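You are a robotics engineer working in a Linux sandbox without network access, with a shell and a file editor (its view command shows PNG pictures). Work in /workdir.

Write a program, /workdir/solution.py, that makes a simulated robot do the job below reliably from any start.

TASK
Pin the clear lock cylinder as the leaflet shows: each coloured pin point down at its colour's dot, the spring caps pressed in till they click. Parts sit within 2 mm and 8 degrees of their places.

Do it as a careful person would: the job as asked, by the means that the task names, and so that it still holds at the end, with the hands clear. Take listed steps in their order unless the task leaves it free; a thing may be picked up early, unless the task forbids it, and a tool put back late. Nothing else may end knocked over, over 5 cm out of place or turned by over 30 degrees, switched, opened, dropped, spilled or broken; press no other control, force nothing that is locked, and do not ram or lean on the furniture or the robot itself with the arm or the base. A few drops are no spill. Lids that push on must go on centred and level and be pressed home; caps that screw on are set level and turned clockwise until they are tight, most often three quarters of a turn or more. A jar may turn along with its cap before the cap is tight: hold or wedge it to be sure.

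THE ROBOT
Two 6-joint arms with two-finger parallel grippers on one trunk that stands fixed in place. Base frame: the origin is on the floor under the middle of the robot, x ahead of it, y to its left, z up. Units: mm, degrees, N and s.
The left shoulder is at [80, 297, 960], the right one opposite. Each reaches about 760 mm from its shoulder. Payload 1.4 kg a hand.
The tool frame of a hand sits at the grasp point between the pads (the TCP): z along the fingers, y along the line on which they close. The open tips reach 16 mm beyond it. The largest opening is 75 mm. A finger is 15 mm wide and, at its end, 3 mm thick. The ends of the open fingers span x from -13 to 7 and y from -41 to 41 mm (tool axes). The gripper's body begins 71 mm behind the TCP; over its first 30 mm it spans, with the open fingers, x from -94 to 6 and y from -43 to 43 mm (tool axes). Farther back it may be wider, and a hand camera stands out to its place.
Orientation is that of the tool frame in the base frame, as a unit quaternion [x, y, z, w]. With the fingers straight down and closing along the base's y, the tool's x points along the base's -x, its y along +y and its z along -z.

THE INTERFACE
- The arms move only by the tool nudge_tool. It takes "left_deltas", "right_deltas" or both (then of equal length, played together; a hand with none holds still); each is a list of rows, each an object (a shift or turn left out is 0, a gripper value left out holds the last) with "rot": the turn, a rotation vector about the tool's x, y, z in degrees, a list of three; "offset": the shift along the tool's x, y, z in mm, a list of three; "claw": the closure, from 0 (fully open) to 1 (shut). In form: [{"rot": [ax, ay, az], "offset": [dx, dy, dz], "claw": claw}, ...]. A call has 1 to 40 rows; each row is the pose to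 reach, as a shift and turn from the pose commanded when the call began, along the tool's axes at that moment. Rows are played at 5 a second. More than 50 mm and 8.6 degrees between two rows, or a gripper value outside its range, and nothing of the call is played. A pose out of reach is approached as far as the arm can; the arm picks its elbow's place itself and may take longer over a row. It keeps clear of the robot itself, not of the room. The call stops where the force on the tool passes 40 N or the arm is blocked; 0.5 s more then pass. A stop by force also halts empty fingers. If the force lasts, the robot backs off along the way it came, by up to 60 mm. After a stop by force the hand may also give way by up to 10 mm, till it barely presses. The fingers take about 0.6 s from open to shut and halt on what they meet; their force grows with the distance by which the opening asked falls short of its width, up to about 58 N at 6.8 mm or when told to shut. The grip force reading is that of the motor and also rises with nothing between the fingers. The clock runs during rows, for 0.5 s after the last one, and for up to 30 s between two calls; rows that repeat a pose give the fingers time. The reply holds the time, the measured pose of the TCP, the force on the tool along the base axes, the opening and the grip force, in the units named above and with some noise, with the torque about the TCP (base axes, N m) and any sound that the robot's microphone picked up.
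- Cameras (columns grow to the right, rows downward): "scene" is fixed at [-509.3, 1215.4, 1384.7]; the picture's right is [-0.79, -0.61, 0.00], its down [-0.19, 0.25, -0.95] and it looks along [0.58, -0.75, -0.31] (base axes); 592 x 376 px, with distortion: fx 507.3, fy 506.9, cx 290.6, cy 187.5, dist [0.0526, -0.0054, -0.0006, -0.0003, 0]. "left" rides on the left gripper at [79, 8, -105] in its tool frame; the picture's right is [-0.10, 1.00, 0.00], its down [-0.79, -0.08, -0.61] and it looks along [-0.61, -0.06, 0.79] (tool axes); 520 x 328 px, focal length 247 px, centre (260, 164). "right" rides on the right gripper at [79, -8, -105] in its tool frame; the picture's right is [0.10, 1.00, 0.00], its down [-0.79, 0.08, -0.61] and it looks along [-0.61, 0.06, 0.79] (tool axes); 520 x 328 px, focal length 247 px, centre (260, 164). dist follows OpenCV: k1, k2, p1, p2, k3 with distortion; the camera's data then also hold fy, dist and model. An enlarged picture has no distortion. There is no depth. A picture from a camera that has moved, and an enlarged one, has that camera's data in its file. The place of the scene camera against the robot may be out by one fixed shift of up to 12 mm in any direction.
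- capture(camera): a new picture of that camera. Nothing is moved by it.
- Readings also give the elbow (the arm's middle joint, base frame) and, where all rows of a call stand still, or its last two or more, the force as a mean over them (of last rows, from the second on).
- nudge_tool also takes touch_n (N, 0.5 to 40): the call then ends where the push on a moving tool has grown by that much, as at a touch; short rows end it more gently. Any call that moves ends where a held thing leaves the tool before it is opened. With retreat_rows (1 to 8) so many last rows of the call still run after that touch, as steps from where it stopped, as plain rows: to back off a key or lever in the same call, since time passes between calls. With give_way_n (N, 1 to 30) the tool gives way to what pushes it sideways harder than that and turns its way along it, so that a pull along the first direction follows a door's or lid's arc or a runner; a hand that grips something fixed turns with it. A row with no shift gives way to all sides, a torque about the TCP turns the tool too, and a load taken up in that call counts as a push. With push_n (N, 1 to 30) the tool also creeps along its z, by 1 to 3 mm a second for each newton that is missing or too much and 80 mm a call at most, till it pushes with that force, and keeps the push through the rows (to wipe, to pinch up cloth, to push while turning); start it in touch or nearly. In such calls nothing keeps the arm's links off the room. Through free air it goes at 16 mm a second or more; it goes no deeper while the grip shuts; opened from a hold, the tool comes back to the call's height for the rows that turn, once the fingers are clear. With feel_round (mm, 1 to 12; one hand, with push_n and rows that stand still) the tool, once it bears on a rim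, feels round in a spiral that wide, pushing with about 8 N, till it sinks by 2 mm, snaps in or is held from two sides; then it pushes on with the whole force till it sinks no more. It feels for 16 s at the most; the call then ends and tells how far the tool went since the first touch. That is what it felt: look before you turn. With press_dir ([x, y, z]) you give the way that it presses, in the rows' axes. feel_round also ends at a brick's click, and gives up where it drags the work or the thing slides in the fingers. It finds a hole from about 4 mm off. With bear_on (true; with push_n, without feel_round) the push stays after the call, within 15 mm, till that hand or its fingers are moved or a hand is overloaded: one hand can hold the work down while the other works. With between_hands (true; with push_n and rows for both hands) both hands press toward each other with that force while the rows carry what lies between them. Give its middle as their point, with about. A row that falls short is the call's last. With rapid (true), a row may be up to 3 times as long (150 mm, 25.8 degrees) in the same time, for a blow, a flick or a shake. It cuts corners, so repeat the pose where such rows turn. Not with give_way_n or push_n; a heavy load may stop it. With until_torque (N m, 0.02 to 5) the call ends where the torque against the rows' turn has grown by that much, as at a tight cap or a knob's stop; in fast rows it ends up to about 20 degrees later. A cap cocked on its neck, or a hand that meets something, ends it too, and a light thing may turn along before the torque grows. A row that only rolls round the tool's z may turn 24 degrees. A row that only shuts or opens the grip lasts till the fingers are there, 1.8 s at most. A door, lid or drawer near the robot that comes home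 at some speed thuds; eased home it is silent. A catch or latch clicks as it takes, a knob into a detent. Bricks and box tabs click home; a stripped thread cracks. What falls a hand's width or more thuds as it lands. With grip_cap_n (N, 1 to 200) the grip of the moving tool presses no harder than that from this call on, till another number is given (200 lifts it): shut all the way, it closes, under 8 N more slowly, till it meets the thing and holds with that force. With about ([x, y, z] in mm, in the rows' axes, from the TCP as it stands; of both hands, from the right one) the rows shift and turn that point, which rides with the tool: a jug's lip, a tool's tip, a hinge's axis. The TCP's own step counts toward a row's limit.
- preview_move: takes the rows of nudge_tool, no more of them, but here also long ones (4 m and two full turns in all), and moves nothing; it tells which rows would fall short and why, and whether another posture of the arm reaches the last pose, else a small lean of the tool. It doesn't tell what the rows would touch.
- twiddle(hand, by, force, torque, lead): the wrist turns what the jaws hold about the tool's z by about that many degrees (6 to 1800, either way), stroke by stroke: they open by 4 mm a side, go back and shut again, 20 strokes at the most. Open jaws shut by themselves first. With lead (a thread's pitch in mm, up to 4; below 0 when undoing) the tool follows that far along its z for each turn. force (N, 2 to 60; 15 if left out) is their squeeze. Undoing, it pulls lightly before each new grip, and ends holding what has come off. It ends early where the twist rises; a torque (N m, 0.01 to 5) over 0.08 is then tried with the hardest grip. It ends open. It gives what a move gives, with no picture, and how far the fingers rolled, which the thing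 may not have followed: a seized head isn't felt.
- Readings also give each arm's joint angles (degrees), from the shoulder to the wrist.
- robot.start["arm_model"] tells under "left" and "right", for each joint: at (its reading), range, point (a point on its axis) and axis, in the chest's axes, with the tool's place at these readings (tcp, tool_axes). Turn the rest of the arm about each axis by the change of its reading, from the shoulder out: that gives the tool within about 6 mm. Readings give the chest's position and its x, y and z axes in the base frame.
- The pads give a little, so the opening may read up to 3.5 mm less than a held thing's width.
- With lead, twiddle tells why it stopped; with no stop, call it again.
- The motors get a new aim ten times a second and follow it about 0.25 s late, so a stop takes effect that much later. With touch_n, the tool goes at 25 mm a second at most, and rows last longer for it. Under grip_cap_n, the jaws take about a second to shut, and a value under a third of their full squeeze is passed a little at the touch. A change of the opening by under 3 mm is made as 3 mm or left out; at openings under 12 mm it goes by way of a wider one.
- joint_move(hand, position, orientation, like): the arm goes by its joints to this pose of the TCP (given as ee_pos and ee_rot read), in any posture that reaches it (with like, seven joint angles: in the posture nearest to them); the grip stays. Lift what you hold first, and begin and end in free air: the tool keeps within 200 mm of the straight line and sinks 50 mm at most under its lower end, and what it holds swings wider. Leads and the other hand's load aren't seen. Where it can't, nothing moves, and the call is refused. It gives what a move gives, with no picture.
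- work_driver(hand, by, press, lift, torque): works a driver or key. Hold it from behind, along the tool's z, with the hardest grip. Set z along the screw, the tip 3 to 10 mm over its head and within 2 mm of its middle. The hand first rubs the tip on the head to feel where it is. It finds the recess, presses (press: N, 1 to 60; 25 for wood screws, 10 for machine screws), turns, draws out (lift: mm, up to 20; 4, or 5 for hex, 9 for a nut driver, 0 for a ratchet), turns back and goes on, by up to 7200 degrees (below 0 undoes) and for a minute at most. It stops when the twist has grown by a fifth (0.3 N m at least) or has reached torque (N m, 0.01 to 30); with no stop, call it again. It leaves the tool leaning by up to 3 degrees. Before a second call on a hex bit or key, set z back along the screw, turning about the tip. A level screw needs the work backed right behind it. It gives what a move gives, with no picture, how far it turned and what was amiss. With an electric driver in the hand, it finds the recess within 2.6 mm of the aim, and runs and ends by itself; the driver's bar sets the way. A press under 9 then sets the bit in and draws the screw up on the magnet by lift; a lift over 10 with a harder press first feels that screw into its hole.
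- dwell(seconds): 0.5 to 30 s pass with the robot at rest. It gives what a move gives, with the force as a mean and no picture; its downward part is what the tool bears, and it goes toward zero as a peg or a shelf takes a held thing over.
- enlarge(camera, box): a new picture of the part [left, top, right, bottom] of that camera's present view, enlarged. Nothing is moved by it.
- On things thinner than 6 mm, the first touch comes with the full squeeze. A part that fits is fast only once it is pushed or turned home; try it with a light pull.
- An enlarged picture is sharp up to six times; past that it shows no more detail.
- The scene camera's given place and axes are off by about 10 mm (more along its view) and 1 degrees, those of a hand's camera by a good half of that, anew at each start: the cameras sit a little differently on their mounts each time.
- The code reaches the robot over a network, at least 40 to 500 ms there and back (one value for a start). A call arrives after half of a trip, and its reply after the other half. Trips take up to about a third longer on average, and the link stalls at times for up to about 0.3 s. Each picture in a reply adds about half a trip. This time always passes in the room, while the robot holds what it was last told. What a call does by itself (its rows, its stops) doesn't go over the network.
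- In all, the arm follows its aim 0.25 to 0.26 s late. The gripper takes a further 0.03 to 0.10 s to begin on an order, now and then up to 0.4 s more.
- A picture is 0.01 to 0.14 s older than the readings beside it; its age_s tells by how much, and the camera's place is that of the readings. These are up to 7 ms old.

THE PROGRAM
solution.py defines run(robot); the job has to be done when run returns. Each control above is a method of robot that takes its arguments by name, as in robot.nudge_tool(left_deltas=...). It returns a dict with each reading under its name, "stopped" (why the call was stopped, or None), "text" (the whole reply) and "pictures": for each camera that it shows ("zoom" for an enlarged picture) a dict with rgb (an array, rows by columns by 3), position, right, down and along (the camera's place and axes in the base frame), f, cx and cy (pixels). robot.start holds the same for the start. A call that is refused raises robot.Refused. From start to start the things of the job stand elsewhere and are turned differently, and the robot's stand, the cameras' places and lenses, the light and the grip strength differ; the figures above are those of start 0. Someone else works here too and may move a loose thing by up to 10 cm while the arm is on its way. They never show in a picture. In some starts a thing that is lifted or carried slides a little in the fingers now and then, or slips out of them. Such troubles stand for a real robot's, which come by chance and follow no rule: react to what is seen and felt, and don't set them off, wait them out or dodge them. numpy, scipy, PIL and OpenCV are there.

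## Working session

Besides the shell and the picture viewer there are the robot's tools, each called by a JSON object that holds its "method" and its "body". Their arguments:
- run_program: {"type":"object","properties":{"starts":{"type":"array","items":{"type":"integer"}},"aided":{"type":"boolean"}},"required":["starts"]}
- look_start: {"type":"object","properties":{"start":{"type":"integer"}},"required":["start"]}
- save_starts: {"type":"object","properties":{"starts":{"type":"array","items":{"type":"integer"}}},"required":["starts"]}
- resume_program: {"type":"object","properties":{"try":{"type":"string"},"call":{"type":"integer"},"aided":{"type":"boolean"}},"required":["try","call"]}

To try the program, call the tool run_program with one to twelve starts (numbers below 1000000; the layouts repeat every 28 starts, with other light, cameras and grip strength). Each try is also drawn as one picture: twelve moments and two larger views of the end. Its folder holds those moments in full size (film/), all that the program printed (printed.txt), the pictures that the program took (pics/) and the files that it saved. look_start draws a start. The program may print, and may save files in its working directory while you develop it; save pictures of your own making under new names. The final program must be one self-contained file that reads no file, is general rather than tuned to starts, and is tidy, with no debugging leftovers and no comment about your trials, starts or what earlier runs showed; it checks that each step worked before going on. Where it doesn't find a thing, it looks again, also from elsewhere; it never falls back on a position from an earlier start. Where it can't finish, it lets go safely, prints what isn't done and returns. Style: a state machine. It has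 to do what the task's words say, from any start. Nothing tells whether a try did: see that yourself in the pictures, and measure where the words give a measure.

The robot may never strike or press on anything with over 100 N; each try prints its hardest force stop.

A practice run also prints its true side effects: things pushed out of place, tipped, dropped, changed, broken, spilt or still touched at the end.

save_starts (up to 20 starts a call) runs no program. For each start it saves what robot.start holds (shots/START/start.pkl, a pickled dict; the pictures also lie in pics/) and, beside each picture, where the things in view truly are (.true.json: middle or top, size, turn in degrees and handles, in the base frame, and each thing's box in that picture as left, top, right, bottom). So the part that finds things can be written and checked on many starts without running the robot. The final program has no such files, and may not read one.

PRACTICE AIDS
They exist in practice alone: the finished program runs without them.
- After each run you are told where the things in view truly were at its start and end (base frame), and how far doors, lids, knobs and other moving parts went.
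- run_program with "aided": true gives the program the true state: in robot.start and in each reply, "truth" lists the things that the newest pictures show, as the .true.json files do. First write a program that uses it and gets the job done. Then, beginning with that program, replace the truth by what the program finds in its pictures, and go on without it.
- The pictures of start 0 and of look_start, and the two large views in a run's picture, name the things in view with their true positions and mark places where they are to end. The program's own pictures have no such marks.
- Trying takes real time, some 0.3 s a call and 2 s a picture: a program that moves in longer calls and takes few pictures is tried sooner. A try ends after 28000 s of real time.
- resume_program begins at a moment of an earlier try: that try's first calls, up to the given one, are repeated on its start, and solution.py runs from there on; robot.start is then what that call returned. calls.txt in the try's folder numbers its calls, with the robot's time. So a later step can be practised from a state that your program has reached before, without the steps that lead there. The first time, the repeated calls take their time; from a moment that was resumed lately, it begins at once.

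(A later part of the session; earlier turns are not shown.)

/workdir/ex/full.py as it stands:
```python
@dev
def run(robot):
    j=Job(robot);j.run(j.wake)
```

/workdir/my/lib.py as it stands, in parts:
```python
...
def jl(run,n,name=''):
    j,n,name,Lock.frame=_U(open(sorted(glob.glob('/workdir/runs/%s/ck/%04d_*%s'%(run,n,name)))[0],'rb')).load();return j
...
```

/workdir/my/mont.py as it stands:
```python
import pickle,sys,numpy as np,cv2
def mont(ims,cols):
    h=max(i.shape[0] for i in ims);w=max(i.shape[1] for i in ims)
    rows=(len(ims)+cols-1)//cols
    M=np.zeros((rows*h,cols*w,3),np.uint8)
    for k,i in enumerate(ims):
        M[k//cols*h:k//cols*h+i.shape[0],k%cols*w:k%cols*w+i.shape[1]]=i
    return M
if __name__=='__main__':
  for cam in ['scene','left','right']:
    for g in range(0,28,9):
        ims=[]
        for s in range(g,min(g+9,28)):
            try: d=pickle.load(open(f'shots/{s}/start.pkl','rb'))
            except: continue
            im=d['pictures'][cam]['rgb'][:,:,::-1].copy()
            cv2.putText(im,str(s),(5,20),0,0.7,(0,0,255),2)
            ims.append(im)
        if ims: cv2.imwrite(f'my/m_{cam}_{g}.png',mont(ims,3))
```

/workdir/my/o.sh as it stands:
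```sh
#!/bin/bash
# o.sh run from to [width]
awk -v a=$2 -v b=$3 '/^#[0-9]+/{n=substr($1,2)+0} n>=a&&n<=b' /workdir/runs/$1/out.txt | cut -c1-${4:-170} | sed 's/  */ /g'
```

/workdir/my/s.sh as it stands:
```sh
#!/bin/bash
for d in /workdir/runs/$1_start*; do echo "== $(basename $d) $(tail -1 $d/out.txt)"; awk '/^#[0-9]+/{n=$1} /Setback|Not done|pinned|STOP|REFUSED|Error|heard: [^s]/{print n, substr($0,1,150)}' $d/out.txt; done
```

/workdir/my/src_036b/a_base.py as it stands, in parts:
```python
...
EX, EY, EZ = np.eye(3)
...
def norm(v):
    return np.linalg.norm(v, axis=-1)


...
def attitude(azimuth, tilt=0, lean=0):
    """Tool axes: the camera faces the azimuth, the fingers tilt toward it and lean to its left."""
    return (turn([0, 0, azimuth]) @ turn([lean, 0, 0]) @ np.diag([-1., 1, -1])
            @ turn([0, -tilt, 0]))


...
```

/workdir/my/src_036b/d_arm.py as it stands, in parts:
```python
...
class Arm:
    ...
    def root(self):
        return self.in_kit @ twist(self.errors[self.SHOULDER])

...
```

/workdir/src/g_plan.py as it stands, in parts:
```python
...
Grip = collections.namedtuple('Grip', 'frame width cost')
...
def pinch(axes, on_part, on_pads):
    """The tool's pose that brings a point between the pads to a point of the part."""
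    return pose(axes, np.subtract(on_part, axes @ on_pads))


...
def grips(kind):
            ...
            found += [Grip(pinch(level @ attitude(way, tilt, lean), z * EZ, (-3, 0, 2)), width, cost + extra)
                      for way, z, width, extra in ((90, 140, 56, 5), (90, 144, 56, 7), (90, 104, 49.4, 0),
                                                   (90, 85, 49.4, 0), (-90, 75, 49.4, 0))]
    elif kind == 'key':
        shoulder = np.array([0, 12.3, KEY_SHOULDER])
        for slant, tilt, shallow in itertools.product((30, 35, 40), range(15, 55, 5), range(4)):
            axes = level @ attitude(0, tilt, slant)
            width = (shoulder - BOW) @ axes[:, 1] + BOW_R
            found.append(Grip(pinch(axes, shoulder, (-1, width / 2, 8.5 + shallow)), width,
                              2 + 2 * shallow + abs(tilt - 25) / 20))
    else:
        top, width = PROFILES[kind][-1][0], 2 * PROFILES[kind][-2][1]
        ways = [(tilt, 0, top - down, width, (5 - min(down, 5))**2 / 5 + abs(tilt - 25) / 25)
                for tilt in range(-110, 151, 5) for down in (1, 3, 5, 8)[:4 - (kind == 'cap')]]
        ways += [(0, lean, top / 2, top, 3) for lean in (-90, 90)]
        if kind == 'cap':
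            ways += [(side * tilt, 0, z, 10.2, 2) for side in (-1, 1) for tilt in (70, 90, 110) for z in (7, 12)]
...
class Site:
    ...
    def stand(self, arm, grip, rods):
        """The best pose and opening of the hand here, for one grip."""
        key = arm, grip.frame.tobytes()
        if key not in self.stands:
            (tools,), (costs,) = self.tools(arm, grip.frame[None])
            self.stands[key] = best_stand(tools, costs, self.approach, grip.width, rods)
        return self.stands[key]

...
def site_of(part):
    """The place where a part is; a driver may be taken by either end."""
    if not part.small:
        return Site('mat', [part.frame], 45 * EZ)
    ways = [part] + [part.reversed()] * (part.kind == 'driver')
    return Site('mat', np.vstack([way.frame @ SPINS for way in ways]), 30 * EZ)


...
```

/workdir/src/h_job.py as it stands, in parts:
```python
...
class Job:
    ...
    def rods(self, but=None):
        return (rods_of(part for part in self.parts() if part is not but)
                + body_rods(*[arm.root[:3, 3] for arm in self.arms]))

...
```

```bash
cd /workdir; sed -i 's|width / 2, 8.5 + shallow|width / 2, 9 + shallow|' src/g_plan.py; export OMP_NUM_THREADS=1 OPENBLAS_NUM_THREADS=1; (timeout 560 python3 my/mock.py $(seq 0 13) > /tmp/m1 2>&1 &  timeout 560 python3 my/mock.py $(seq 14 27) > /tmp/m2 2>&1; wait); cat /tmp/m1 /tmp/m2 | cut -c1-230; my/b.sh ex/full.py
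```

```text
0 14s [297] 6 core(-81,-458 h165 t88):r3w49
1 24s [325] 6 cap(-164,-107 h152 t115):l17w16 | core(-21,-260 h20 t88):r17w49> | core(-20,-205 h-104 t90):r5w49 | driver(21,350 h84 t89):l21w12 | driver(74,354 h-89 t90):l49w12
2 10s [300] 6 core(-127,-275 h178 t89):r3w49
3 32s [311] 6 core(-57,-268 h-158 t88):r4w49 | [approach: the cap lies otherwise than was thought] | cap(-147,133 h23 t84):r12w10> | [approach: the cap lies otherwise than was thought]
4 47s [324] 6 core(-39,-236 h72 t88):r7w49 | driver(-6,249 h-19 t90):r21w12 | cap(-91,-74 h-104 t84):r22w16 | cap(-151,-47 h-72 t83):r12w10> | cap(-144,-6 h89 t84):r35w37>
5 48s [329] 6 cap(-166,-19 h9 t56):l4w16 | core(-19,-244 h125 t88):r5w49 | cap(-101,148 h-22 t84):l13w16> | cap(-151,31 h57 t82):r11w10> | [approach: the cap lies otherwise than was thought]
6 36s [314] 6 core(-4,-239 h-109 t88):r6w49 | [approach: the driver lies otherwise than was thought] | cap(-141,-82 h95 t83):r23w37>
7 39s [307] 6 core(-16,-261 h-91 t90):r13w49 | cap(-144,69 h-102 t84):l27w16
8 10s [298] 6 core(13,-245 h72 t88):r11w49
9 32s [319] 6 cap(-169,122 h1 t57):l2w16 | core(-104,-204 h-89 t90):r6w49 | cap(-157,93 h-28 t76):r12w10>
10 31s [331] 6 cap(-166,-42 h44 t57):r3w16 | core(-69,-283 h-9 t88):r21w49> | core(-17,-180 h-94 t90):r5w49 | cap(-146,-88 h81 t84):r19w10>
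11 19s [339] 6 cap(-169,28 h-13 t58):r4w16 | cap(-163,58 h146 t114):l19w16 | core(-104,-204 h-90 t89):r9w49
12 30s [299] 6 core(-25,-315 h88 t82):r6w49
13 9s [302] 6 core(-105,-204 h-90 t89):r7w49
14 11s [296] 6 core(30,-268 h-91 t89):r6w49
15 9s [327] 6 cap(-164,122 h-15 t53):l2w16 | cap(-164,-110 h-4 t54):r3w16 | core(-105,-204 h-90 t90):r10w49
16 46s [312] 6 core(-48,-277 h-170 t88):r8w49 | cap(-145,108 h-81 t84):l24w37>
17 13s [305] 6 core(-12,-244 h57 t88):r19w49> | core(-20,-205 h-104 t90):r5w49
18 40s [319] 6 core(-134,-208 h16 t87):r50w49> | core(-8,-186 h-109 t90):r6w49 | cap(-98,-87 h90 t84):r12w37>
19 24s [314] 6 cap(-167,-109 h41 t58):r3w16 | core(-105,-204 h-90 t90):r7w49 | yellow(-171,219 h179 t89):r21w12 | driver(122,150 h-56 t0):l52w16
20 21s [313] 6 core(-105,-204 h-90 t90):r9w49 | driver(-9,234 h-1 t89):l24w12>
21 12s [297] 6 core(-104,-204 h-89 t89):r6w49
22 13s [316] 6 cap(-171,-108 h-130 t105):r12w16 | [approach: the cap lies otherwise than was thought] | cap(-167,46 h-147 t111):r13w16 | core(-11,-258 h-156 t88):r5w49
23 13s [313] 6 cap(-163,16 h-167 t113):r15w16 | core(-104,-204 h-89 t90):r9w49 | cap(-144,-93 h-86 t84):r21w16
24 28s [321] 6 cap(-171,96 h17 t59):r3w16 | core(-34,-279 h10 t88):r13w49> | core(-1,-189 h118 t90):r5w49 | driver(97,352 h85 t89):l22w12
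25 9s [295] 6 core(-124,-285 h149 t90):r9w56
26 26s [306] 6 core(17,-234 h-96 t88):r8w49
27 16s [310] 6 core(-127,-196 h-170 t89):r6w49 | cap(-148,112 h-80 t83):r19w10>
```

{"method": "run_program", "body": {"starts": [114,117,119,120,121,123,128,130,131,139]}}

```text
start 114: the program ran to its end; ended at 1079 s after 638 calls; force stops 0; side effects: none; picture: runs/038_start114/film.png
truly, at the start (base frame, mm): cylinder core middle [423.0, -226.0, 775.0], turned 178.0 degrees; giant key middle [632.0, -131.0, 780.0], turned -90.0 degrees; green key pin middle [424.0, 204.0, 763.0], turned 0.0 degrees; driver pin middle [547.0, 328.0, 761.0], turned -47.0 degrees; purple key pin middle [481.0, 195.0, 768.0], turned -157.0 degrees; driver pin middle [543.0, 260.0, 761.0], turned 58.0 degrees; orange key pin middle [451.0, 422.0, 754.0], turned -92.0 degrees; driver pin middle [540.0, 216.0, 761.0], turned -22.0 degrees; red key pin middle [432.0, 345.0, 760.0], turned -90.0 degrees; driver pin middle [603.0, 342.0, 761.0], turned -42.0 degrees; yellow key pin middle [432.0, 290.0, 762.0], turned -90.0 degrees; driver pin middle [676.0, 271.0, 761.0], turned -107.0 degrees; blue key pin middle [516.0, 305.0, 766.0], turned 177.0 degrees; driver pin middle [592.0, 214.0, 761.0], turned 38.0 degrees; spring cap middle [376.0, 160.0, 747.0], turned 173.0 degrees; spring cap middle [428.0, 126.0, 771.0], turned -90.0 degrees
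truly, at the end (base frame, mm): cylinder core middle [545.0, 81.0, 798.0], turned -90.0 degrees; giant key middle [545.0, 49.0, 793.0], turned -90.0 degrees; driver pin middle [545.0, 64.0, 833.0], turned -73.0 degrees; purple key pin middle [544.0, 118.0, 806.0], turned -166.0 degrees; driver pin middle [545.0, 136.0, 833.0], turned 42.0 degrees; orange key pin middle [545.0, 100.0, 809.0], turned -126.0 degrees; driver pin middle [544.0, 100.0, 833.0], turned -23.0 degrees; red key pin middle [545.0, 82.0, 813.0], turned -126.0 degrees; driver pin middle [545.0, 82.0, 833.0], turned -65.0 degrees; yellow key pin middle [545.0, 63.0, 812.0], turned -120.0 degrees; driver pin middle [545.0, 45.0, 833.0], turned -135.0 degrees; blue key pin middle [545.0, 46.0, 807.0], turned 117.0 degrees; driver pin middle [545.0, 117.0, 833.0], turned 21.0 degrees; spring cap middle [545.0, 135.0, 863.0], turned -153.0 degrees; spring cap middle [545.0, 117.0, 863.0], turned -78.0 degrees; spring cap middle [545.0, 81.0, 863.0], turned -93.0 degrees

start 117: the program ran to its end; ended at 1334 s after 709 calls; force stops 0; side effects: none; picture: runs/038_start117/film.png
truly, at the start (base frame, mm): cylinder core middle [481.0, -244.0, 777.0], turned 125.0 degrees; giant key middle [582.0, -181.0, 780.0], turned -90.0 degrees; green key pin middle [343.0, 168.0, 763.0], turned -137.0 degrees; driver pin middle [479.0, 350.0, 746.0], turned -180.0 degrees; purple key pin middle [464.0, 172.0, 768.0], turned 35.0 degrees; driver pin middle [487.0, 254.0, 761.0], turned 81.0 degrees; orange key pin middle [440.0, 295.0, 765.0], turned -90.0 degrees; driver pin middle [529.0, 162.0, 761.0], turned -46.0 degrees; red key pin middle [382.0, 295.0, 760.0], turned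 -90.0 degrees; driver pin middle [633.0, 284.0, 761.0], turned 2.0 degrees; yellow key pin middle [332.0, 202.0, 751.0], turned 97.0 degrees; driver pin middle [546.0, 201.0, 761.0], turned -80.0 degrees; blue key pin middle [444.0, 221.0, 766.0], turned -65.0 degrees; driver pin middle [583.0, 185.0, 761.0], turned -90.0 degrees; spring cap middle [399.0, 149.0, 758.0], turned 87.0 degrees; spring cap middle [378.0, 76.0, 771.0], turned -90.0 degrees
truly, at the end (base frame, mm): cylinder core middle [495.0, 32.0, 798.0], turned -90.0 degrees; giant key middle [494.0, 0.0, 793.0], turned -90.0 degrees; driver pin middle [495.0, -5.0, 833.0], turned 91.0 degrees; purple key pin middle [494.0, 68.0, 806.0], turned -22.0 degrees; driver pin middle [494.0, 68.0, 833.0], turned 50.0 degrees; orange key pin middle [494.0, 49.0, 809.0], turned -122.0 degrees; driver pin middle [495.0, 50.0, 833.0], turned -43.0 degrees; red key pin middle [495.0, 32.0, 813.0], turned -120.0 degrees; driver pin middle [495.0, 85.0, 833.0], turned -14.0 degrees; yellow key pin middle [494.0, 14.0, 812.0], turned 81.0 degrees; driver pin middle [494.0, 13.0, 833.0], turned -106.0 degrees; blue key pin middle [495.0, -4.0, 807.0], turned -65.0 degrees; driver pin middle [495.0, 32.0, 833.0], turned -109.0 degrees; spring cap middle [495.0, 50.0, 863.0], turned 136.0 degrees; spring cap middle [495.0, 68.0, 863.0], turned -60.0 degrees; spring cap middle [495.0, 14.0, 863.0], turned 172.0 degrees

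start 119: the program ran to its end; ended at 1272 s after 651 calls; force stops 0; side effects: none; picture: runs/038_start119/film.png
truly, at the start (base frame, mm): cylinder core middle [484.0, -411.0, 775.0], turned -92.0 degrees; giant key middle [582.0, -331.0, 780.0], turned -90.0 degrees; green key pin middle [360.0, 44.0, 763.0], turned -87.0 degrees; driver pin middle [532.0, 166.0, 761.0], turned 107.0 degrees; purple key pin middle [492.0, 38.0, 768.0], turned 37.0 degrees; driver pin middle [530.0, 71.0, 761.0], turned -130.0 degrees; orange key pin middle [469.0, 159.0, 765.0], turned 53.0 degrees; driver pin middle [525.0, 35.0, 761.0], turned -90.0 degrees; red key pin middle [425.0, 216.0, 750.0], turned 111.0 degrees; driver pin middle [599.0, 241.0, 750.0], turned 62.0 degrees; yellow key pin middle [382.0, 90.0, 762.0], turned -90.0 degrees; driver pin middle [606.0, 110.0, 761.0], turned -55.0 degrees; blue key pin middle [498.0, 80.0, 766.0], turned 137.0 degrees; driver pin middle [562.0, 51.0, 761.0], turned 83.0 degrees; spring cap middle [368.0, 1.0, 758.0], turned 4.0 degrees; spring cap middle [355.0, -81.0, 758.0], turned 8.0 degrees
truly, at the end (base frame, mm): cylinder core middle [495.0, -118.0, 798.0], turned -90.0 degrees; giant key middle [494.0, -150.0, 793.0], turned -90.0 degrees; green key pin middle [495.0, -64.0, 810.0], turned -104.0 degrees; driver pin middle [495.0, -64.0, 833.0], turned 88.0 degrees; purple key pin middle [495.0, -83.0, 806.0], turned 26.0 degrees; driver pin middle [495.0, -82.0, 833.0], turned -138.0 degrees; orange key pin middle [495.0, -101.0, 809.0], turned 37.0 degrees; driver pin middle [495.0, -136.0, 833.0], turned -105.0 degrees; red key pin middle [495.0, -118.0, 813.0], turned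 75.0 degrees; driver pin middle [495.0, -154.0, 833.0], turned 18.0 degrees; yellow key pin middle [495.0, -136.0, 812.0], turned -117.0 degrees; driver pin middle [495.0, -101.0, 833.0], turned -75.0 degrees; blue key pin middle [495.0, -155.0, 807.0], turned 115.0 degrees; driver pin middle [495.0, -118.0, 833.0], turned 92.0 degrees; spring cap middle [495.0, -82.0, 863.0], turned 104.0 degrees; spring cap middle [495.0, -64.0, 863.0], turned 105.0 degrees

start 120: the program ran to its end; ended at 1195 s after 686 calls; force stops 0; side effects: none; picture: runs/038_start120/film.png
truly, at the start (base frame, mm): cylinder core middle [514.0, -345.0, 777.0], turned 73.0 degrees; giant key middle [582.0, -281.0, 780.0], turned -90.0 degrees; green key pin middle [349.0, 35.0, 763.0], turned 52.0 degrees; driver pin middle [506.0, 190.0, 761.0], turned 109.0 degrees; purple key pin middle [477.0, 106.0, 768.0], turned -77.0 degrees; driver pin middle [496.0, 152.0, 761.0], turned -147.0 degrees; orange key pin middle [432.0, 262.0, 754.0], turned -12.0 degrees; driver pin middle [521.0, 66.0, 761.0], turned -32.0 degrees; red key pin middle [386.0, 214.0, 760.0], turned -163.0 degrees; driver pin middle [584.0, 262.0, 750.0], turned 99.0 degrees; yellow key pin middle [412.0, 157.0, 762.0], turned -179.0 degrees; driver pin middle [562.0, 124.0, 761.0], turned -20.0 degrees; blue key pin middle [440.0, 140.0, 766.0], turned -90.0 degrees; driver pin middle [631.0, 93.0, 761.0], turned 168.0 degrees; spring cap middle [378.0, 18.0, 771.0], turned -90.0 degrees; spring cap middle [308.0, -65.0, 747.0], turned 44.0 degrees
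truly, at the end (base frame, mm): cylinder core middle [495.0, -69.0, 798.0], turned -90.0 degrees; giant key middle [495.0, -101.0, 793.0], turned -90.0 degrees; green key pin middle [495.0, -15.0, 810.0], turned 25.0 degrees; driver pin middle [494.0, -69.0, 833.0], turned 78.0 degrees; purple key pin middle [495.0, -32.0, 806.0], turned -82.0 degrees; driver pin middle [495.0, -87.0, 833.0], turned -164.0 degrees; orange key pin middle [495.0, -51.0, 809.0], turned -46.0 degrees; driver pin middle [494.0, -105.0, 833.0], turned -42.0 degrees; red key pin middle [495.0, -69.0, 813.0], turned -178.0 degrees; driver pin middle [494.0, -33.0, 833.0], turned 69.0 degrees; yellow key pin middle [495.0, -87.0, 812.0], turned -84.0 degrees; driver pin middle [494.0, -51.0, 833.0], turned -41.0 degrees; blue key pin middle [495.0, -104.0, 807.0], turned -108.0 degrees; driver pin middle [494.0, -14.0, 833.0], turned 149.0 degrees; spring cap middle [495.0, -15.0, 863.0], turned -164.0 degrees; spring cap middle [495.0, -69.0, 863.0], turned -81.0 degrees

start 121: the program ran to its end; ended at 1202 s after 675 calls; force stops 0; side effects: none; picture: runs/038_start121/film.png
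truly, at the start (base frame, mm): cylinder core middle [395.0, -204.0, 780.0], turned -90.0 degrees; giant key middle [582.0, -181.0, 780.0], turned -90.0 degrees; green key pin middle [411.0, 199.0, 763.0], turned 64.0 degrees; driver pin middle [533.0, 346.0, 750.0], turned 56.0 degrees; purple key pin middle [476.0, 163.0, 768.0], turned 42.0 degrees; driver pin middle [498.0, 250.0, 761.0], turned -150.0 degrees; orange key pin middle [472.0, 352.0, 754.0], turned -44.0 degrees; driver pin middle [506.0, 193.0, 761.0], turned 167.0 degrees; red key pin middle [380.0, 387.0, 750.0], turned 137.0 degrees; driver pin middle [563.0, 318.0, 761.0], turned 37.0 degrees; yellow key pin middle [341.0, 260.0, 762.0], turned -176.0 degrees; driver pin middle [583.0, 240.0, 761.0], turned -90.0 degrees; blue key pin middle [468.0, 222.0, 766.0], turned 74.0 degrees; driver pin middle [623.0, 204.0, 761.0], turned 177.0 degrees; spring cap middle [330.0, 123.0, 754.0], turned -178.0 degrees; spring cap middle [343.0, 93.0, 757.0], turned 139.0 degrees
truly, at the end (base frame, mm): cylinder core middle [495.0, 32.0, 798.0], turned -90.0 degrees; giant key middle [495.0, -1.0, 793.0], turned -90.0 degrees; green key pin middle [495.0, 86.0, 810.0], turned 47.0 degrees; driver pin middle [494.0, 85.0, 833.0], turned 25.0 degrees; purple key pin middle [494.0, 67.0, 806.0], turned 59.0 degrees; driver pin middle [494.0, 50.0, 833.0], turned -179.0 degrees; orange key pin middle [495.0, 49.0, 809.0], turned -35.0 degrees; driver pin middle [495.0, 13.0, 833.0], turned 147.0 degrees; red key pin middle [495.0, 32.0, 813.0], turned 71.0 degrees; driver pin middle [495.0, 31.0, 833.0], turned 7.0 degrees; yellow key pin middle [494.0, 13.0, 812.0], turned -171.0 degrees; driver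 pin middle [494.0, -5.0, 833.0], turned -118.0 degrees; blue key pin middle [495.0, -5.0, 807.0], turned 53.0 degrees; driver pin middle [495.0, 67.0, 833.0], turned 176.0 degrees; spring cap middle [495.0, 85.0, 863.0], turned 159.0 degrees; spring cap middle [495.0, 67.0, 863.0], turned 133.0 degrees

start 123: the program ran to its end; ended at 1391 s after 667 calls; force stops 0; side effects: none; picture: runs/038_start123/film.png
truly, at the start (base frame, mm): cylinder core middle [445.0, -304.0, 780.0], turned -90.0 degrees; giant key middle [632.0, -281.0, 780.0], turned -90.0 degrees; green key pin middle [373.0, 71.0, 746.0], turned -88.0 degrees; driver pin middle [563.0, 230.0, 761.0], turned -146.0 degrees; purple key pin middle [529.0, 93.0, 768.0], turned -150.0 degrees; driver pin middle [595.0, 138.0, 761.0], turned 44.0 degrees; orange key pin middle [455.0, 249.0, 754.0], turned 146.0 degrees; driver pin middle [557.0, 104.0, 761.0], turned -90.0 degrees; red key pin middle [432.0, 195.0, 760.0], turned -90.0 degrees; driver pin middle [676.0, 260.0, 750.0], turned 93.0 degrees; yellow key pin middle [378.0, 142.0, 746.0], turned 92.0 degrees; driver pin middle [651.0, 154.0, 761.0], turned -125.0 degrees; blue key pin middle [510.0, 152.0, 766.0], turned 92.0 degrees; driver pin middle [653.0, 44.0, 761.0], turned 179.0 degrees; spring cap middle [428.0, 18.0, 771.0], turned -90.0 degrees; spring cap middle [428.0, -24.0, 771.0], turned -90.0 degrees
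truly, at the end (base frame, mm): cylinder core middle [544.0, -69.0, 798.0], turned -90.0 degrees; giant key middle [544.0, -101.0, 793.0], turned -90.0 degrees; green key pin middle [545.0, -15.0, 810.0], turned 81.0 degrees; driver pin middle [544.0, -69.0, 833.0], turned -176.0 degrees; purple key pin middle [544.0, -33.0, 806.0], turned -165.0 degrees; driver pin middle [545.0, -51.0, 833.0], turned 24.0 degrees; orange key pin middle [544.0, -50.0, 809.0], turned 75.0 degrees; driver pin middle [544.0, -87.0, 833.0], turned -103.0 degrees; red key pin middle [544.0, -69.0, 813.0], turned -143.0 degrees; driver pin middle [544.0, -15.0, 833.0], turned 73.0 degrees; yellow key pin middle [544.0, -87.0, 812.0], turned -34.0 degrees; driver pin middle [545.0, -33.0, 833.0], turned -134.0 degrees; blue key pin middle [545.0, -104.0, 807.0], turned 80.0 degrees; driver pin middle [545.0, -105.0, 833.0], turned 161.0 degrees; spring cap middle [545.0, -15.0, 863.0], turned -133.0 degrees; spring cap middle [545.0, -51.0, 863.0], turned -97.0 degrees

start 128: the program ran to its end; ended at 1357 s after 773 calls; force stops 0; side effects: none; picture: runs/038_start128/film.png
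truly, at the start (base frame, mm): cylinder core middle [452.0, -327.0, 777.0], turned -170.0 degrees; giant key middle [582.0, -231.0, 780.0], turned -90.0 degrees; green key pin middle [380.0, 100.0, 763.0], turned -111.0 degrees; driver pin middle [498.0, 305.0, 746.0], turned -180.0 degrees; purple key pin middle [460.0, 123.0, 768.0], turned 69.0 degrees; driver pin middle [495.0, 196.0, 761.0], turned -37.0 degrees; orange key pin middle [450.0, 272.0, 765.0], turned -92.0 degrees; driver pin middle [551.0, 134.0, 761.0], turned -97.0 degrees; red key pin middle [424.0, 310.0, 750.0], turned 140.0 degrees; driver pin middle [618.0, 308.0, 746.0], turned -180.0 degrees; yellow key pin middle [342.0, 208.0, 762.0], turned -163.0 degrees; driver pin middle [626.0, 155.0, 761.0], turned -66.0 degrees; blue key pin middle [463.0, 209.0, 766.0], turned 174.0 degrees; driver pin middle [622.0, 123.0, 761.0], turned -125.0 degrees; spring cap middle [354.0, 58.0, 758.0], turned 29.0 degrees; spring cap middle [378.0, 26.0, 771.0], turned -90.0 degrees
truly, at the end (base frame, mm): cylinder core middle [494.0, -18.0, 798.0], turned -90.0 degrees; giant key middle [494.0, -50.0, 793.0], turned -90.0 degrees; green key pin middle [495.0, 36.0, 810.0], turned -74.0 degrees; driver pin middle [494.0, -37.0, 833.0], turned 1.0 degrees; purple key pin middle [495.0, 18.0, 806.0], turned 58.0 degrees; driver pin middle [494.0, -55.0, 833.0], turned -159.0 degrees; orange key pin middle [495.0, 0.0, 809.0], turned -134.0 degrees; driver pin middle [494.0, 18.0, 833.0], turned -102.0 degrees; red key pin middle [495.0, -18.0, 813.0], turned 100.0 degrees; driver pin middle [494.0, -18.0, 833.0], turned 7.0 degrees; yellow key pin middle [494.0, -36.0, 812.0], turned 165.0 degrees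; driver pin middle [494.0, 35.0, 833.0], turned -73.0 degrees; blue key pin middle [494.0, -54.0, 807.0], turned 124.0 degrees; driver pin middle [494.0, 0.0, 833.0], turned -135.0 degrees; spring cap middle [494.0, 36.0, 863.0], turned 121.0 degrees; spring cap middle [494.0, 18.0, 863.0], turned -49.0 degrees

start 130: the program ran to its end; ended at 1494 s after 752 calls; force stops 0; side effects: none; picture: runs/038_start130/film.png
truly, at the start (base frame, mm): cylinder core middle [316.0, -309.0, 777.0], turned 16.0 degrees; giant key middle [532.0, -281.0, 780.0], turned -90.0 degrees; green key pin middle [332.0, 85.0, 763.0], turned -90.0 degrees; driver pin middle [491.0, 263.0, 750.0], turned 150.0 degrees; purple key pin middle [390.0, 85.0, 768.0], turned -90.0 degrees; driver pin middle [447.0, 100.0, 761.0], turned -126.0 degrees; orange key pin middle [430.0, 215.0, 765.0], turned 83.0 degrees; driver pin middle [453.0, 43.0, 761.0], turned -19.0 degrees; red key pin middle [343.0, 271.0, 750.0], turned -64.0 degrees; driver pin middle [562.0, 194.0, 761.0], turned 54.0 degrees; yellow key pin middle [367.0, 136.0, 762.0], turned 13.0 degrees; driver pin middle [533.0, 140.0, 761.0], turned -90.0 degrees; blue key pin middle [414.0, 154.0, 766.0], turned 128.0 degrees; driver pin middle [533.0, 85.0, 761.0], turned -90.0 degrees; spring cap middle [328.0, 18.0, 771.0], turned -90.0 degrees; spring cap middle [328.0, -24.0, 771.0], turned -90.0 degrees
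truly, at the end (base frame, mm): cylinder core middle [445.0, -69.0, 798.0], turned -90.0 degrees; giant key middle [444.0, -101.0, 793.0], turned -90.0 degrees; green key pin middle [445.0, -14.0, 810.0], turned -75.0 degrees; driver pin middle [444.0, -33.0, 833.0], turned 121.0 degrees; purple key pin middle [444.0, -32.0, 806.0], turned -104.0 degrees; driver pin middle [445.0, -15.0, 833.0], turned -136.0 degrees; orange key pin middle [445.0, -50.0, 809.0], turned 45.0 degrees; driver pin middle [445.0, -105.0, 833.0], turned -38.0 degrees; red key pin middle [445.0, -69.0, 813.0], turned -102.0 degrees; driver pin middle [444.0, -51.0, 833.0], turned 10.0 degrees; yellow key pin middle [445.0, -87.0, 812.0], turned -46.0 degrees; driver pin middle [445.0, -68.0, 833.0], turned -121.0 degrees; blue key pin middle [444.0, -105.0, 807.0], turned 138.0 degrees; driver pin middle [444.0, -87.0, 833.0], turned -125.0 degrees; spring cap middle [445.0, -15.0, 863.0], turned -47.0 degrees; spring cap middle [445.0, -33.0, 863.0], turned -150.0 degrees

start 131: the program ran to its end; ended at 2221 s after 1155 calls; force stops 0; side effects: none; picture: runs/038_start131/film.png
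truly, at the start (base frame, mm): cylinder core middle [495.0, -304.0, 780.0], turned -90.0 degrees; giant key middle [682.0, -281.0, 780.0], turned -90.0 degrees; green key pin middle [482.0, 85.0, 763.0], turned -90.0 degrees; driver pin middle [588.0, 254.0, 750.0], turned -74.0 degrees; purple key pin middle [568.0, 59.0, 768.0], turned 64.0 degrees; driver pin middle [643.0, 125.0, 761.0], turned -94.0 degrees; orange key pin middle [540.0, 195.0, 765.0], turned -90.0 degrees; driver pin middle [584.0, 103.0, 761.0], turned 28.0 degrees; red key pin middle [515.0, 272.0, 750.0], turned -64.0 degrees; driver pin middle [726.0, 161.0, 761.0], turned -150.0 degrees; yellow key pin middle [428.0, 120.0, 746.0], turned -89.0 degrees; driver pin middle [683.0, 140.0, 761.0], turned -90.0 degrees; blue key pin middle [540.0, 140.0, 766.0], turned -90.0 degrees; driver pin middle [722.0, 51.0, 761.0], turned 0.0 degrees; spring cap middle [478.0, 18.0, 771.0], turned -90.0 degrees; spring cap middle [478.0, -24.0, 771.0], turned -90.0 degrees
truly, at the end (base frame, mm): cylinder core middle [595.0, -68.0, 798.0], turned -90.0 degrees; giant key middle [594.0, -100.0, 793.0], turned -90.0 degrees; green key pin middle [595.0, -15.0, 810.0], turned -104.0 degrees; driver pin middle [595.0, -86.0, 833.0], turned -112.0 degrees; purple key pin middle [594.0, -32.0, 806.0], turned 61.0 degrees; driver pin middle [595.0, -69.0, 833.0], turned -103.0 degrees; orange key pin middle [595.0, -50.0, 809.0], turned -134.0 degrees; driver pin middle [594.0, -32.0, 833.0], turned 16.0 degrees; red key pin middle [594.0, -69.0, 813.0], turned -96.0 degrees; driver pin middle [595.0, -14.0, 833.0], turned -169.0 degrees; yellow key pin middle [594.0, -86.0, 812.0], turned 166.0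 degrees; driver pin middle [595.0, -50.0, 833.0], turned -103.0 degrees; blue key pin middle [595.0, -104.0, 807.0], turned -120.0 degrees; driver pin middle [729.0, 37.0, 757.0], turned 48.0 degrees; spring cap middle [478.0, 18.0, 771.0], turned -90.0 degrees; spring cap middle [478.0, -24.0, 771.0], turned -90.0 degrees

start 139: the program ran to its end; ended at 1211 s after 710 calls; force stops 0; side effects: none; picture: runs/038_start139/film.png
truly, at the start (base frame, mm): cylinder core middle [473.0, -247.0, 775.0], turned -170.0 degrees; giant key middle [682.0, -231.0, 780.0], turned -90.0 degrees; green key pin middle [504.0, 136.0, 763.0], turned -126.0 degrees; driver pin middle [656.0, 344.0, 750.0], turned -86.0 degrees; purple key pin middle [546.0, 170.0, 762.0], turned 53.0 degrees; driver pin middle [651.0, 172.0, 761.0], turned -108.0 degrees; orange key pin middle [548.0, 272.0, 765.0], turned -130.0 degrees; driver pin middle [596.0, 135.0, 761.0], turned 50.0 degrees; red key pin middle [482.0, 245.0, 760.0], turned -90.0 degrees; driver pin middle [694.0, 289.0, 761.0], turned -162.0 degrees; yellow key pin middle [441.0, 221.0, 762.0], turned -133.0 degrees; driver pin middle [719.0, 190.0, 761.0], turned -65.0 degrees; blue key pin middle [560.0, 201.0, 766.0], turned -41.0 degrees; driver pin middle [677.0, 117.0, 761.0], turned -171.0 degrees; spring cap middle [451.0, 62.0, 758.0], turned 30.0 degrees; spring cap middle [478.0, 26.0, 771.0], turned -90.0 degrees
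truly, at the end (base frame, mm): cylinder core middle [595.0, -19.0, 798.0], turned -90.0 degrees; giant key middle [595.0, -51.0, 793.0], turned -90.0 degrees; driver pin middle [595.0, 36.0, 833.0], turned -115.0 degrees; purple key pin middle [595.0, 18.0, 806.0], turned -55.0 degrees; driver pin middle [594.0, -37.0, 833.0], turned -135.0 degrees; orange key pin middle [595.0, -1.0, 809.0], turned 171.0 degrees; driver pin middle [595.0, 17.0, 833.0], turned 54.0 degrees; red key pin middle [595.0, -19.0, 813.0], turned -105.0 degrees; driver pin middle [594.0, -19.0, 833.0], turned 178.0 degrees; yellow key pin middle [595.0, -37.0, 812.0], turned -173.0 degrees; driver pin middle [594.0, -1.0, 833.0], turned -81.0 degrees; blue key pin middle [594.0, -54.0, 807.0], turned -73.0 degrees; driver pin middle [595.0, -54.0, 833.0], turned 157.0 degrees; spring cap middle [595.0, 35.0, 863.0], turned -163.0 degrees; spring cap middle [595.0, 17.0, 863.0], turned -104.0 degrees; spring cap middle [595.0, -1.0, 863.0], turned -82.0 degrees
```

```bash
cd /workdir; my/s.sh 038 | cut -c1-150; grep -n "PLAN driver" runs/038_start131/out.txt | tr -s ' ' | cut -c1-170
```

```text
== 038_start114 calls 638 real 1441 cpu 106
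#637 The cylinder is pinned.
== 038_start117 calls 709 real 1815 cpu 248
#484 Setback: a cap did not click
#508 Setback: the fingers missed the cap
#670 Setback: the cap lies otherwise than was thought
#708 The cylinder is pinned.
== 038_start119 calls 651 real 1692 cpu 144
#650 The cylinder is pinned.
== 038_start120 calls 686 real 1573 cpu 130
#191 Setback: the yellow is not where it was seen
#685 The cylinder is pinned.
== 038_start121 calls 675 real 1613 cpu 138
#44 #44 STOP None ["right hand out of reach, approached as far as the arm can: row 1 (row 1: the arm can't take that pose from this posture; short by 
#674 The cylinder is pinned.
== 038_start123 calls 667 real 1729 cpu 107
#666 The cylinder is pinned.
== 038_start128 calls 773 real 1896 cpu 200
#334 Setback: the driver is not where it was seen
#772 The cylinder is pinned.
== 038_start130 calls 752 real 1908 cpu 213
#111 Setback: the fingers cannot get down to the core
#636 Setback: the cap lies otherwise than was thought
#637 Setback: no cap is found within reach
#751 The cylinder is pinned.
== 038_start131 calls 1155 real 2306 cpu 370
#354 Setback: the driver is not where it was seen
#492 Setback: the fingers missed the driver
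#496 Setback: the driver is not where it was seen
#514 Setback: no driver is found within reach
#584 Setback: the driver is not where it was seen
#645 Setback: no driver is found within reach
#712 Setback: the driver is not where it was seen
#784 Setback: no driver is found within reach
#869 Setback: no driver is found within reach
#945 Setback: the driver is not where it was seen
#1008 Setback: the driver is not where it was seen
#1078 Setback: no driver is found within reach
#1153 Setback: the driver is not where it was seen
#1154 Not done: chamber 1 lacks its spring cap; chamber 2 lacks its spring cap; chamber 3 lacks its spring cap; chamber 4 lacks its spring cap; chambe
== 038_start139 calls 710 real 1641 cpu 108
#291 Setback: the purple lies otherwise than was thought
#349 Setback: the driver cannot be put in place as it is held
#689 Setback: a cap did not click
#709 The cylinder is pinned.
286:#350 PLAN driver(-12.0,354.0,10.2 h-54 t0) left hole 0 cost 6.27 6.0 0.26 w 12 22 z [ 0.71 0. -0.71] [ -4. 47. 100. -9. -5. 7.]
301:#372 PLAN driver(126.1,261.0,21.2 h-9 t0) left hole 0 cost 7.98 6.4 1.57 w 12 22 z [ 0.82 0. -0.57] [-12. 74. 48. 6. 1. 1.]
325:#395 PLAN driver(-16.0,203.0,21.2 h-83 t0) left hole 1 cost 5.06 1.8 0.0 w 12 22 z [ 0.77 0. -0.64] [-20. 50. 96. -13. -0. 2.]
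347:#416 PLAN driver(83.0,239.9,21.3 h-46 t0) left hole 2 cost 5.53 3.8 0.02 w 12 22 z [ 0.77 0. -0.64] [-15. 66. 61. 6. 4. -1.]
369:#434 PLAN driver(43.0,225.0,21.2 h-46 t0) left hole 3 cost 5.47 1.8 0.02 w 12 22 z [ 0.77 0. -0.64] [-16. 59. 77. -3. -4. 5.]
393:#460 PLAN driver(54.5,410.8,10.0 h-125 t0) left hole 4 cost 8.21 3.8 0.0 w 12 22 z [ 0.77 0. -0.64] [ 1. 57. 84. -8. -1. 3.]
415:#482 PLAN driver(122.1,150.9,21.2 h58 t0) left mat None cost 43.71 19.0 4.5 w 16 26 z [ 0.77 0.32 -0.56] [-21. 82. 34. 10. -5. 42.]
432:#493 PLAN driver(122.1,151.0,21.1 h133 t0) left hole 5 cost 57.89 14.0 42.91 w 16 26 z [ 0.82 -0.2 -0.54] [-20. 82. 35. 9. 5. -26.]
474:#581 PLAN driver(-117.5,184.9,21.1 h-62 t0) right hole 5 cost 4.7 3.0 0.14 w 12 22 z [ 0.5 0. -0.87] [44. 58. 66. 23. 0. -6.]
523:#709 PLAN driver(-118.0,295.1,21.0 h-90 t0) right hole 5 cost 5.74 3.6 0.42 w 12 22 z [ 0.71 0. -0.71] [50. 67. 55. 10. 4. -7.]
598:#942 PLAN driver(-59.9,240.0,20.7 h-74 t0) right hole 5 cost 5.53 3.6 0.21 w 12 22 z [ 0.71 0. -0.71] [45. 66. 56. 9. -6. 4.]
621:#1005 PLAN driver(-89.2,-146.0,16.9 h0 t90) right hole 5 cost 9.94 7.2 1.66 w 12 22 z [ 1. 0. -0.09] [ 8. 70. 43. 69. -3. 7.]
670:#1150 PLAN driver(127.0,-290.4,17.0 h90 t90) right mat None cost 22.63 7 6.35 w 20 30 z [ 0. -1. -0.] [-7. 69. 58. 1. 3. -6.]
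```

```bash
cd /workdir; my/o.sh 038_start131 482 498 190; echo; grep -A22 "PLAN driver(12[12].[0-9],15[01]" runs/036_start47/out.txt | tr -s ' ' | cut -c1-170; ls runs/038_start131/d_4[89]*; export OMP_NUM_THREADS=1; python3 - <<'E'
exec(open('/workdir/my/lib.py').read())
j=jl('038_start131',482,'choose')
for a in j.arms: print(a.root[:3,3],a.errors[:6])
E
```

```text
#482 glide pad [ -6.2 13.6 145.4] miss [ 1.9 -1.3 16. -0.7 -0.9 -0. ] F [-2.0, 0.8, -0.5] gap 22.3
#482 == choose t=958
#482 PLAN driver(122.1,150.9,21.2 h58 t0) left mat None cost 43.71 19.0 4.5 w 16 26 z [ 0.77 0.32 -0.56] [-21. 82. 34. 10. -5. 42.]
#482 == approach t=958
#485 loc left OK 0.81 [0.1 0.3 0.5] lock [ 0.1 -0.4 -0. ]
#485 fit 0.83 (0.83 1) driver(122.1,151.0,21.1 h133 t0) d [ 0. 0. -0.] [-0.1 0.1 -0. ]
#485 discord [0.]
#485 == grasp t=970
#486 glide pad [118.4 153.1 25.6] miss [ 3.1 -2.5 6.2 -0.4 -1.1 -0.3] F [-2.3, 0.2, 1.0] gap 26.4
#489 trim pad [121.8 150.2 31.3] miss [-0.3 0.4 0.5 0.2 -0.3 0.4] F [-1.3, -0.1, -0.3] gap 26.4
#490 glide pad [121.4 152.3 28.9] miss [ 0.1 -1.7 0.4 0. -0.1 -0.2] F [-0.6, 0.2, 0.6] gap 26.4
#491 grip pad [121.9 152.5 30.5] F [2.3, 0.6, -1.1] gap 0.0
#492 grip pad [123.1 152.1 32.8] F [0.2, 0.4, 0.1] gap 26.1
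Setback: the fingers missed the driver
#492 == recover t=982
#493 == survey t=984
#493 LOOSE {} cap(-121.8,118.1,30.6 h-161 t0) cap(-122.0,-8.0,30.5 h-68 t0) cap(-121.9,75.8,30.7 h5 t0) cap(-190.6,-23.8,7.0 h92 t84) cap(-172.3,24.1,7.1 h104 t84) driver(122.1,151.0,21.1 h1
#493 == rescue t=984
#493 == choose t=984
#493 PLAN driver(122.1,151.0,21.1 h133 t0) left hole 5 cost 57.89 14.0 42.91 w 16 26 z [ 0.82 -0.2 -0.54] [-20. 82. 35. 9. 5. -26.]
#493 == approach t=984
#496 loc left OK 0.85 [0.1 0.7 0.3] lock [ 0.1 -0.4 -0. ]
#496 fit 0.14 (0.14 23) driver(124.8,152.4,21.3 h105 t0) d [2.7 1.5 0.2] [0.1 0. 0. ]
Setback: the driver is not where it was seen
#496 == recover t=1004
#497 == survey t=1007
#498 grip pad [123.3 161.9 106.3] F [0.5, -0.5, -0.4] gap 0.0

#490 PLAN driver(122.2,151.1,21.0 h-29 t0) left hole 5 cost 58.06 14.0 38.42 w 16 26 z [ 0.82 -0.2 -0.54] [-20. 82. 34. 9. 5. -25.]
#490 == approach t=797
#493 loc left OK 0.81 [ 0.3 -0.1 1.2] lock [-0.4 0.2 0. ]
#493 fit 0.88 (0.88 1) driver(123.1,150.9,20.7 h-152 t0) d [ 0.9 -0.1 -0.3] [-0.1 -0. 0. ]
#493 discord [0.]
#493 == grasp t=816
#494 glide pad [122.3 163.1 48.6] miss [ 0.5 -3.5 4.7 -0.3 -0.4 -0.2] F [-2.1, 1.3, 0.5] gap 26.3
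#496 trim pad [120.5 161. 48. ] miss [ 2.4 -1.4 5.3 -0.5 -0.7 -0.2] F [-1.4, 1.2, 0.4] gap 26.3
#497 glide pad [119.8 152.9 23.5] miss [ 3. -1.5 7.2 -0.6 -1. -0.1] F [-1.8, 0.8, 0.5] gap 26.3
#503 trim pad [120.5 152.2 25.6] miss [ 2.3 -0.8 5.1 -0.4 -0.5 -0.1] F [1.6, -1.4, -0.7] gap 26.3
#504 glide pad [122.7 150.8 25.9] miss [ 0.1 0.6 3.1 0.2 0.5 -0.1] F [2.9, -1.4, 1.0] gap 26.3
#505 grip pad [122.4 151. 24.6] F [-1.3, 1.3, 0.4] gap 10.4
#506 glide tip [121.8 145.6 41.6] [ 0.8 19.4] F [0.1, -0.4, -0.8] gap 10.4
#506 == carry t=835
#509 loc left OK 0.88 [0.2 0.3 0.3] lock [-0.5 0.1 0.1]
#510 fit 0.89 (0.89 1) driver(0.4,-0.3,16.3 h178 t128) d [-3.7 -0.3 1. ] [-1.2 -4.4 -0. ]
#510 == drop_in t=838
#511 glide tip [ -7.2 -4.1 129.2] [ 0.2 -0.2] F [-2.9, 2.1, -0.2] gap 10.4
#514 trim tip [ -6.4 -4.8 133.6] [-0. -0.3] F [1.1, -1.6, -0.6] gap 10.4
#515 glide tip [ -7.8 -3.5 130.7] [ 0. -0.2] F [4.7, -4.7, -0.2] gap 10.4
#516 lean tip [ -6.9 -4.6 124.1] [ 0.1 -0.2] F [-1.9, 0.8, 1.3] gap 10.4
#517 glide tip [ -5.7 -4.5 125.2] [0. 0.1] F [-0.2, -0.7, -0.8] gap 10.4
#518 grip pad [ -6.9 -3.2 138.1] F [3.0, -2.3, 0.4] gap 26.3
runs/038_start131/d_485_pre_driver.jpg
runs/038_start131/d_496_pre_driver_FAIL.jpg
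[-552.96  401.47  218.91] [-0.04  0.04 -0.5  -2.8   0.19 -2.36]
[-529.94 -204.15  217.13] [-0.06  0.51 -0.46  2.6   4.42  0.01]
```

```bash
cd /workdir; export OMP_NUM_THREADS=1 OPENBLAS_NUM_THREADS=1; cat > /tmp/k.py <<'E'
exec(open('/workdir/my/lib.py').read())
for run,n in (('038_start131',482),('036_start47',490)):
  j=jl(run,n,'choose');p=[p for p in j.loose if norm(p.middle-(122,151,21))<5][0];rods=j.rods(p);src=site_of(p);print(run,j.arms[0].root[:3,3])
  for down,sh in((3,4),(3,0),(6,4),(6,2),(6,0),(8,2)):
    row=[]
    for lean in (-40,-30,-20,-10,0,10,20,30,40):
        best=min((src.stand(a,Grip(pinch(attitude(0,t,lean),(20-down)*EZ,(1,0,9+sh)),12+abs(lean)/8,0),rods).cost,t,a.name[0]) for t in range(35,71,5) for a in j.arms)
        row.append('%d:%.0f/%d%s'%(lean,*best))
    print(down,sh,' '.join(row))
E
python3 /tmp/k.py
```

```text
038_start131 [-552.96  401.47  218.91]
3 4 -40:1/50l -30:6/50l -20:35/55l -10:inf/35l 0:inf/35l 10:inf/35l 20:39/55l 30:5/50l 40:5/45l
3 0 -40:1/50l -30:10/50l -20:inf/35l -10:inf/35l 0:inf/35l 10:inf/35l 20:inf/35l 30:8/50l 40:7/45l
6 4 -40:1/50l -30:6/50l -20:inf/35l -10:inf/35l 0:inf/35l 10:inf/35l 20:inf/35l 30:6/50l 40:5/45l
6 2 -40:1/50l -30:8/50l -20:inf/35l -10:inf/35l 0:inf/35l 10:inf/35l 20:inf/35l 30:29/50l 40:6/45l
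6 0 -40:3/50l -30:10/50l -20:inf/35l -10:inf/35l 0:inf/35l 10:inf/35l 20:inf/35l 30:46/50l 40:9/45l
8 2 -40:13/50l -30:9/50l -20:inf/35l -10:inf/35l 0:inf/35l 10:inf/35l 20:inf/35l 30:inf/35l 40:17/45l
036_start47 [-552.86  401.42  220.11]
3 4 -40:1/50l -30:6/50l -20:38/55l -10:inf/35l 0:inf/35l 10:inf/35l 20:41/55l 30:5/50l 40:5/45l
3 0 -40:1/50l -30:11/50l -20:inf/35l -10:inf/35l 0:inf/35l 10:inf/35l 20:inf/35l 30:9/50l 40:7/45l
6 4 -40:1/50l -30:7/50l -20:inf/35l -10:inf/35l 0:inf/35l 10:inf/35l 20:inf/35l 30:6/50l 40:5/45l
6 2 -40:2/50l -30:9/50l -20:inf/35l -10:inf/35l 0:inf/35l 10:inf/35l 20:inf/35l 30:30/50l 40:6/45l
6 0 -40:4/50l -30:11/50l -20:inf/35l -10:inf/35l 0:inf/35l 10:inf/35l 20:inf/35l 30:inf/35l 40:10/45l
8 2 -40:17/50l -30:12/50l -20:inf/35l -10:inf/35l 0:inf/35l 10:inf/35l 20:inf/35l 30:inf/35l 40:22/45l
```

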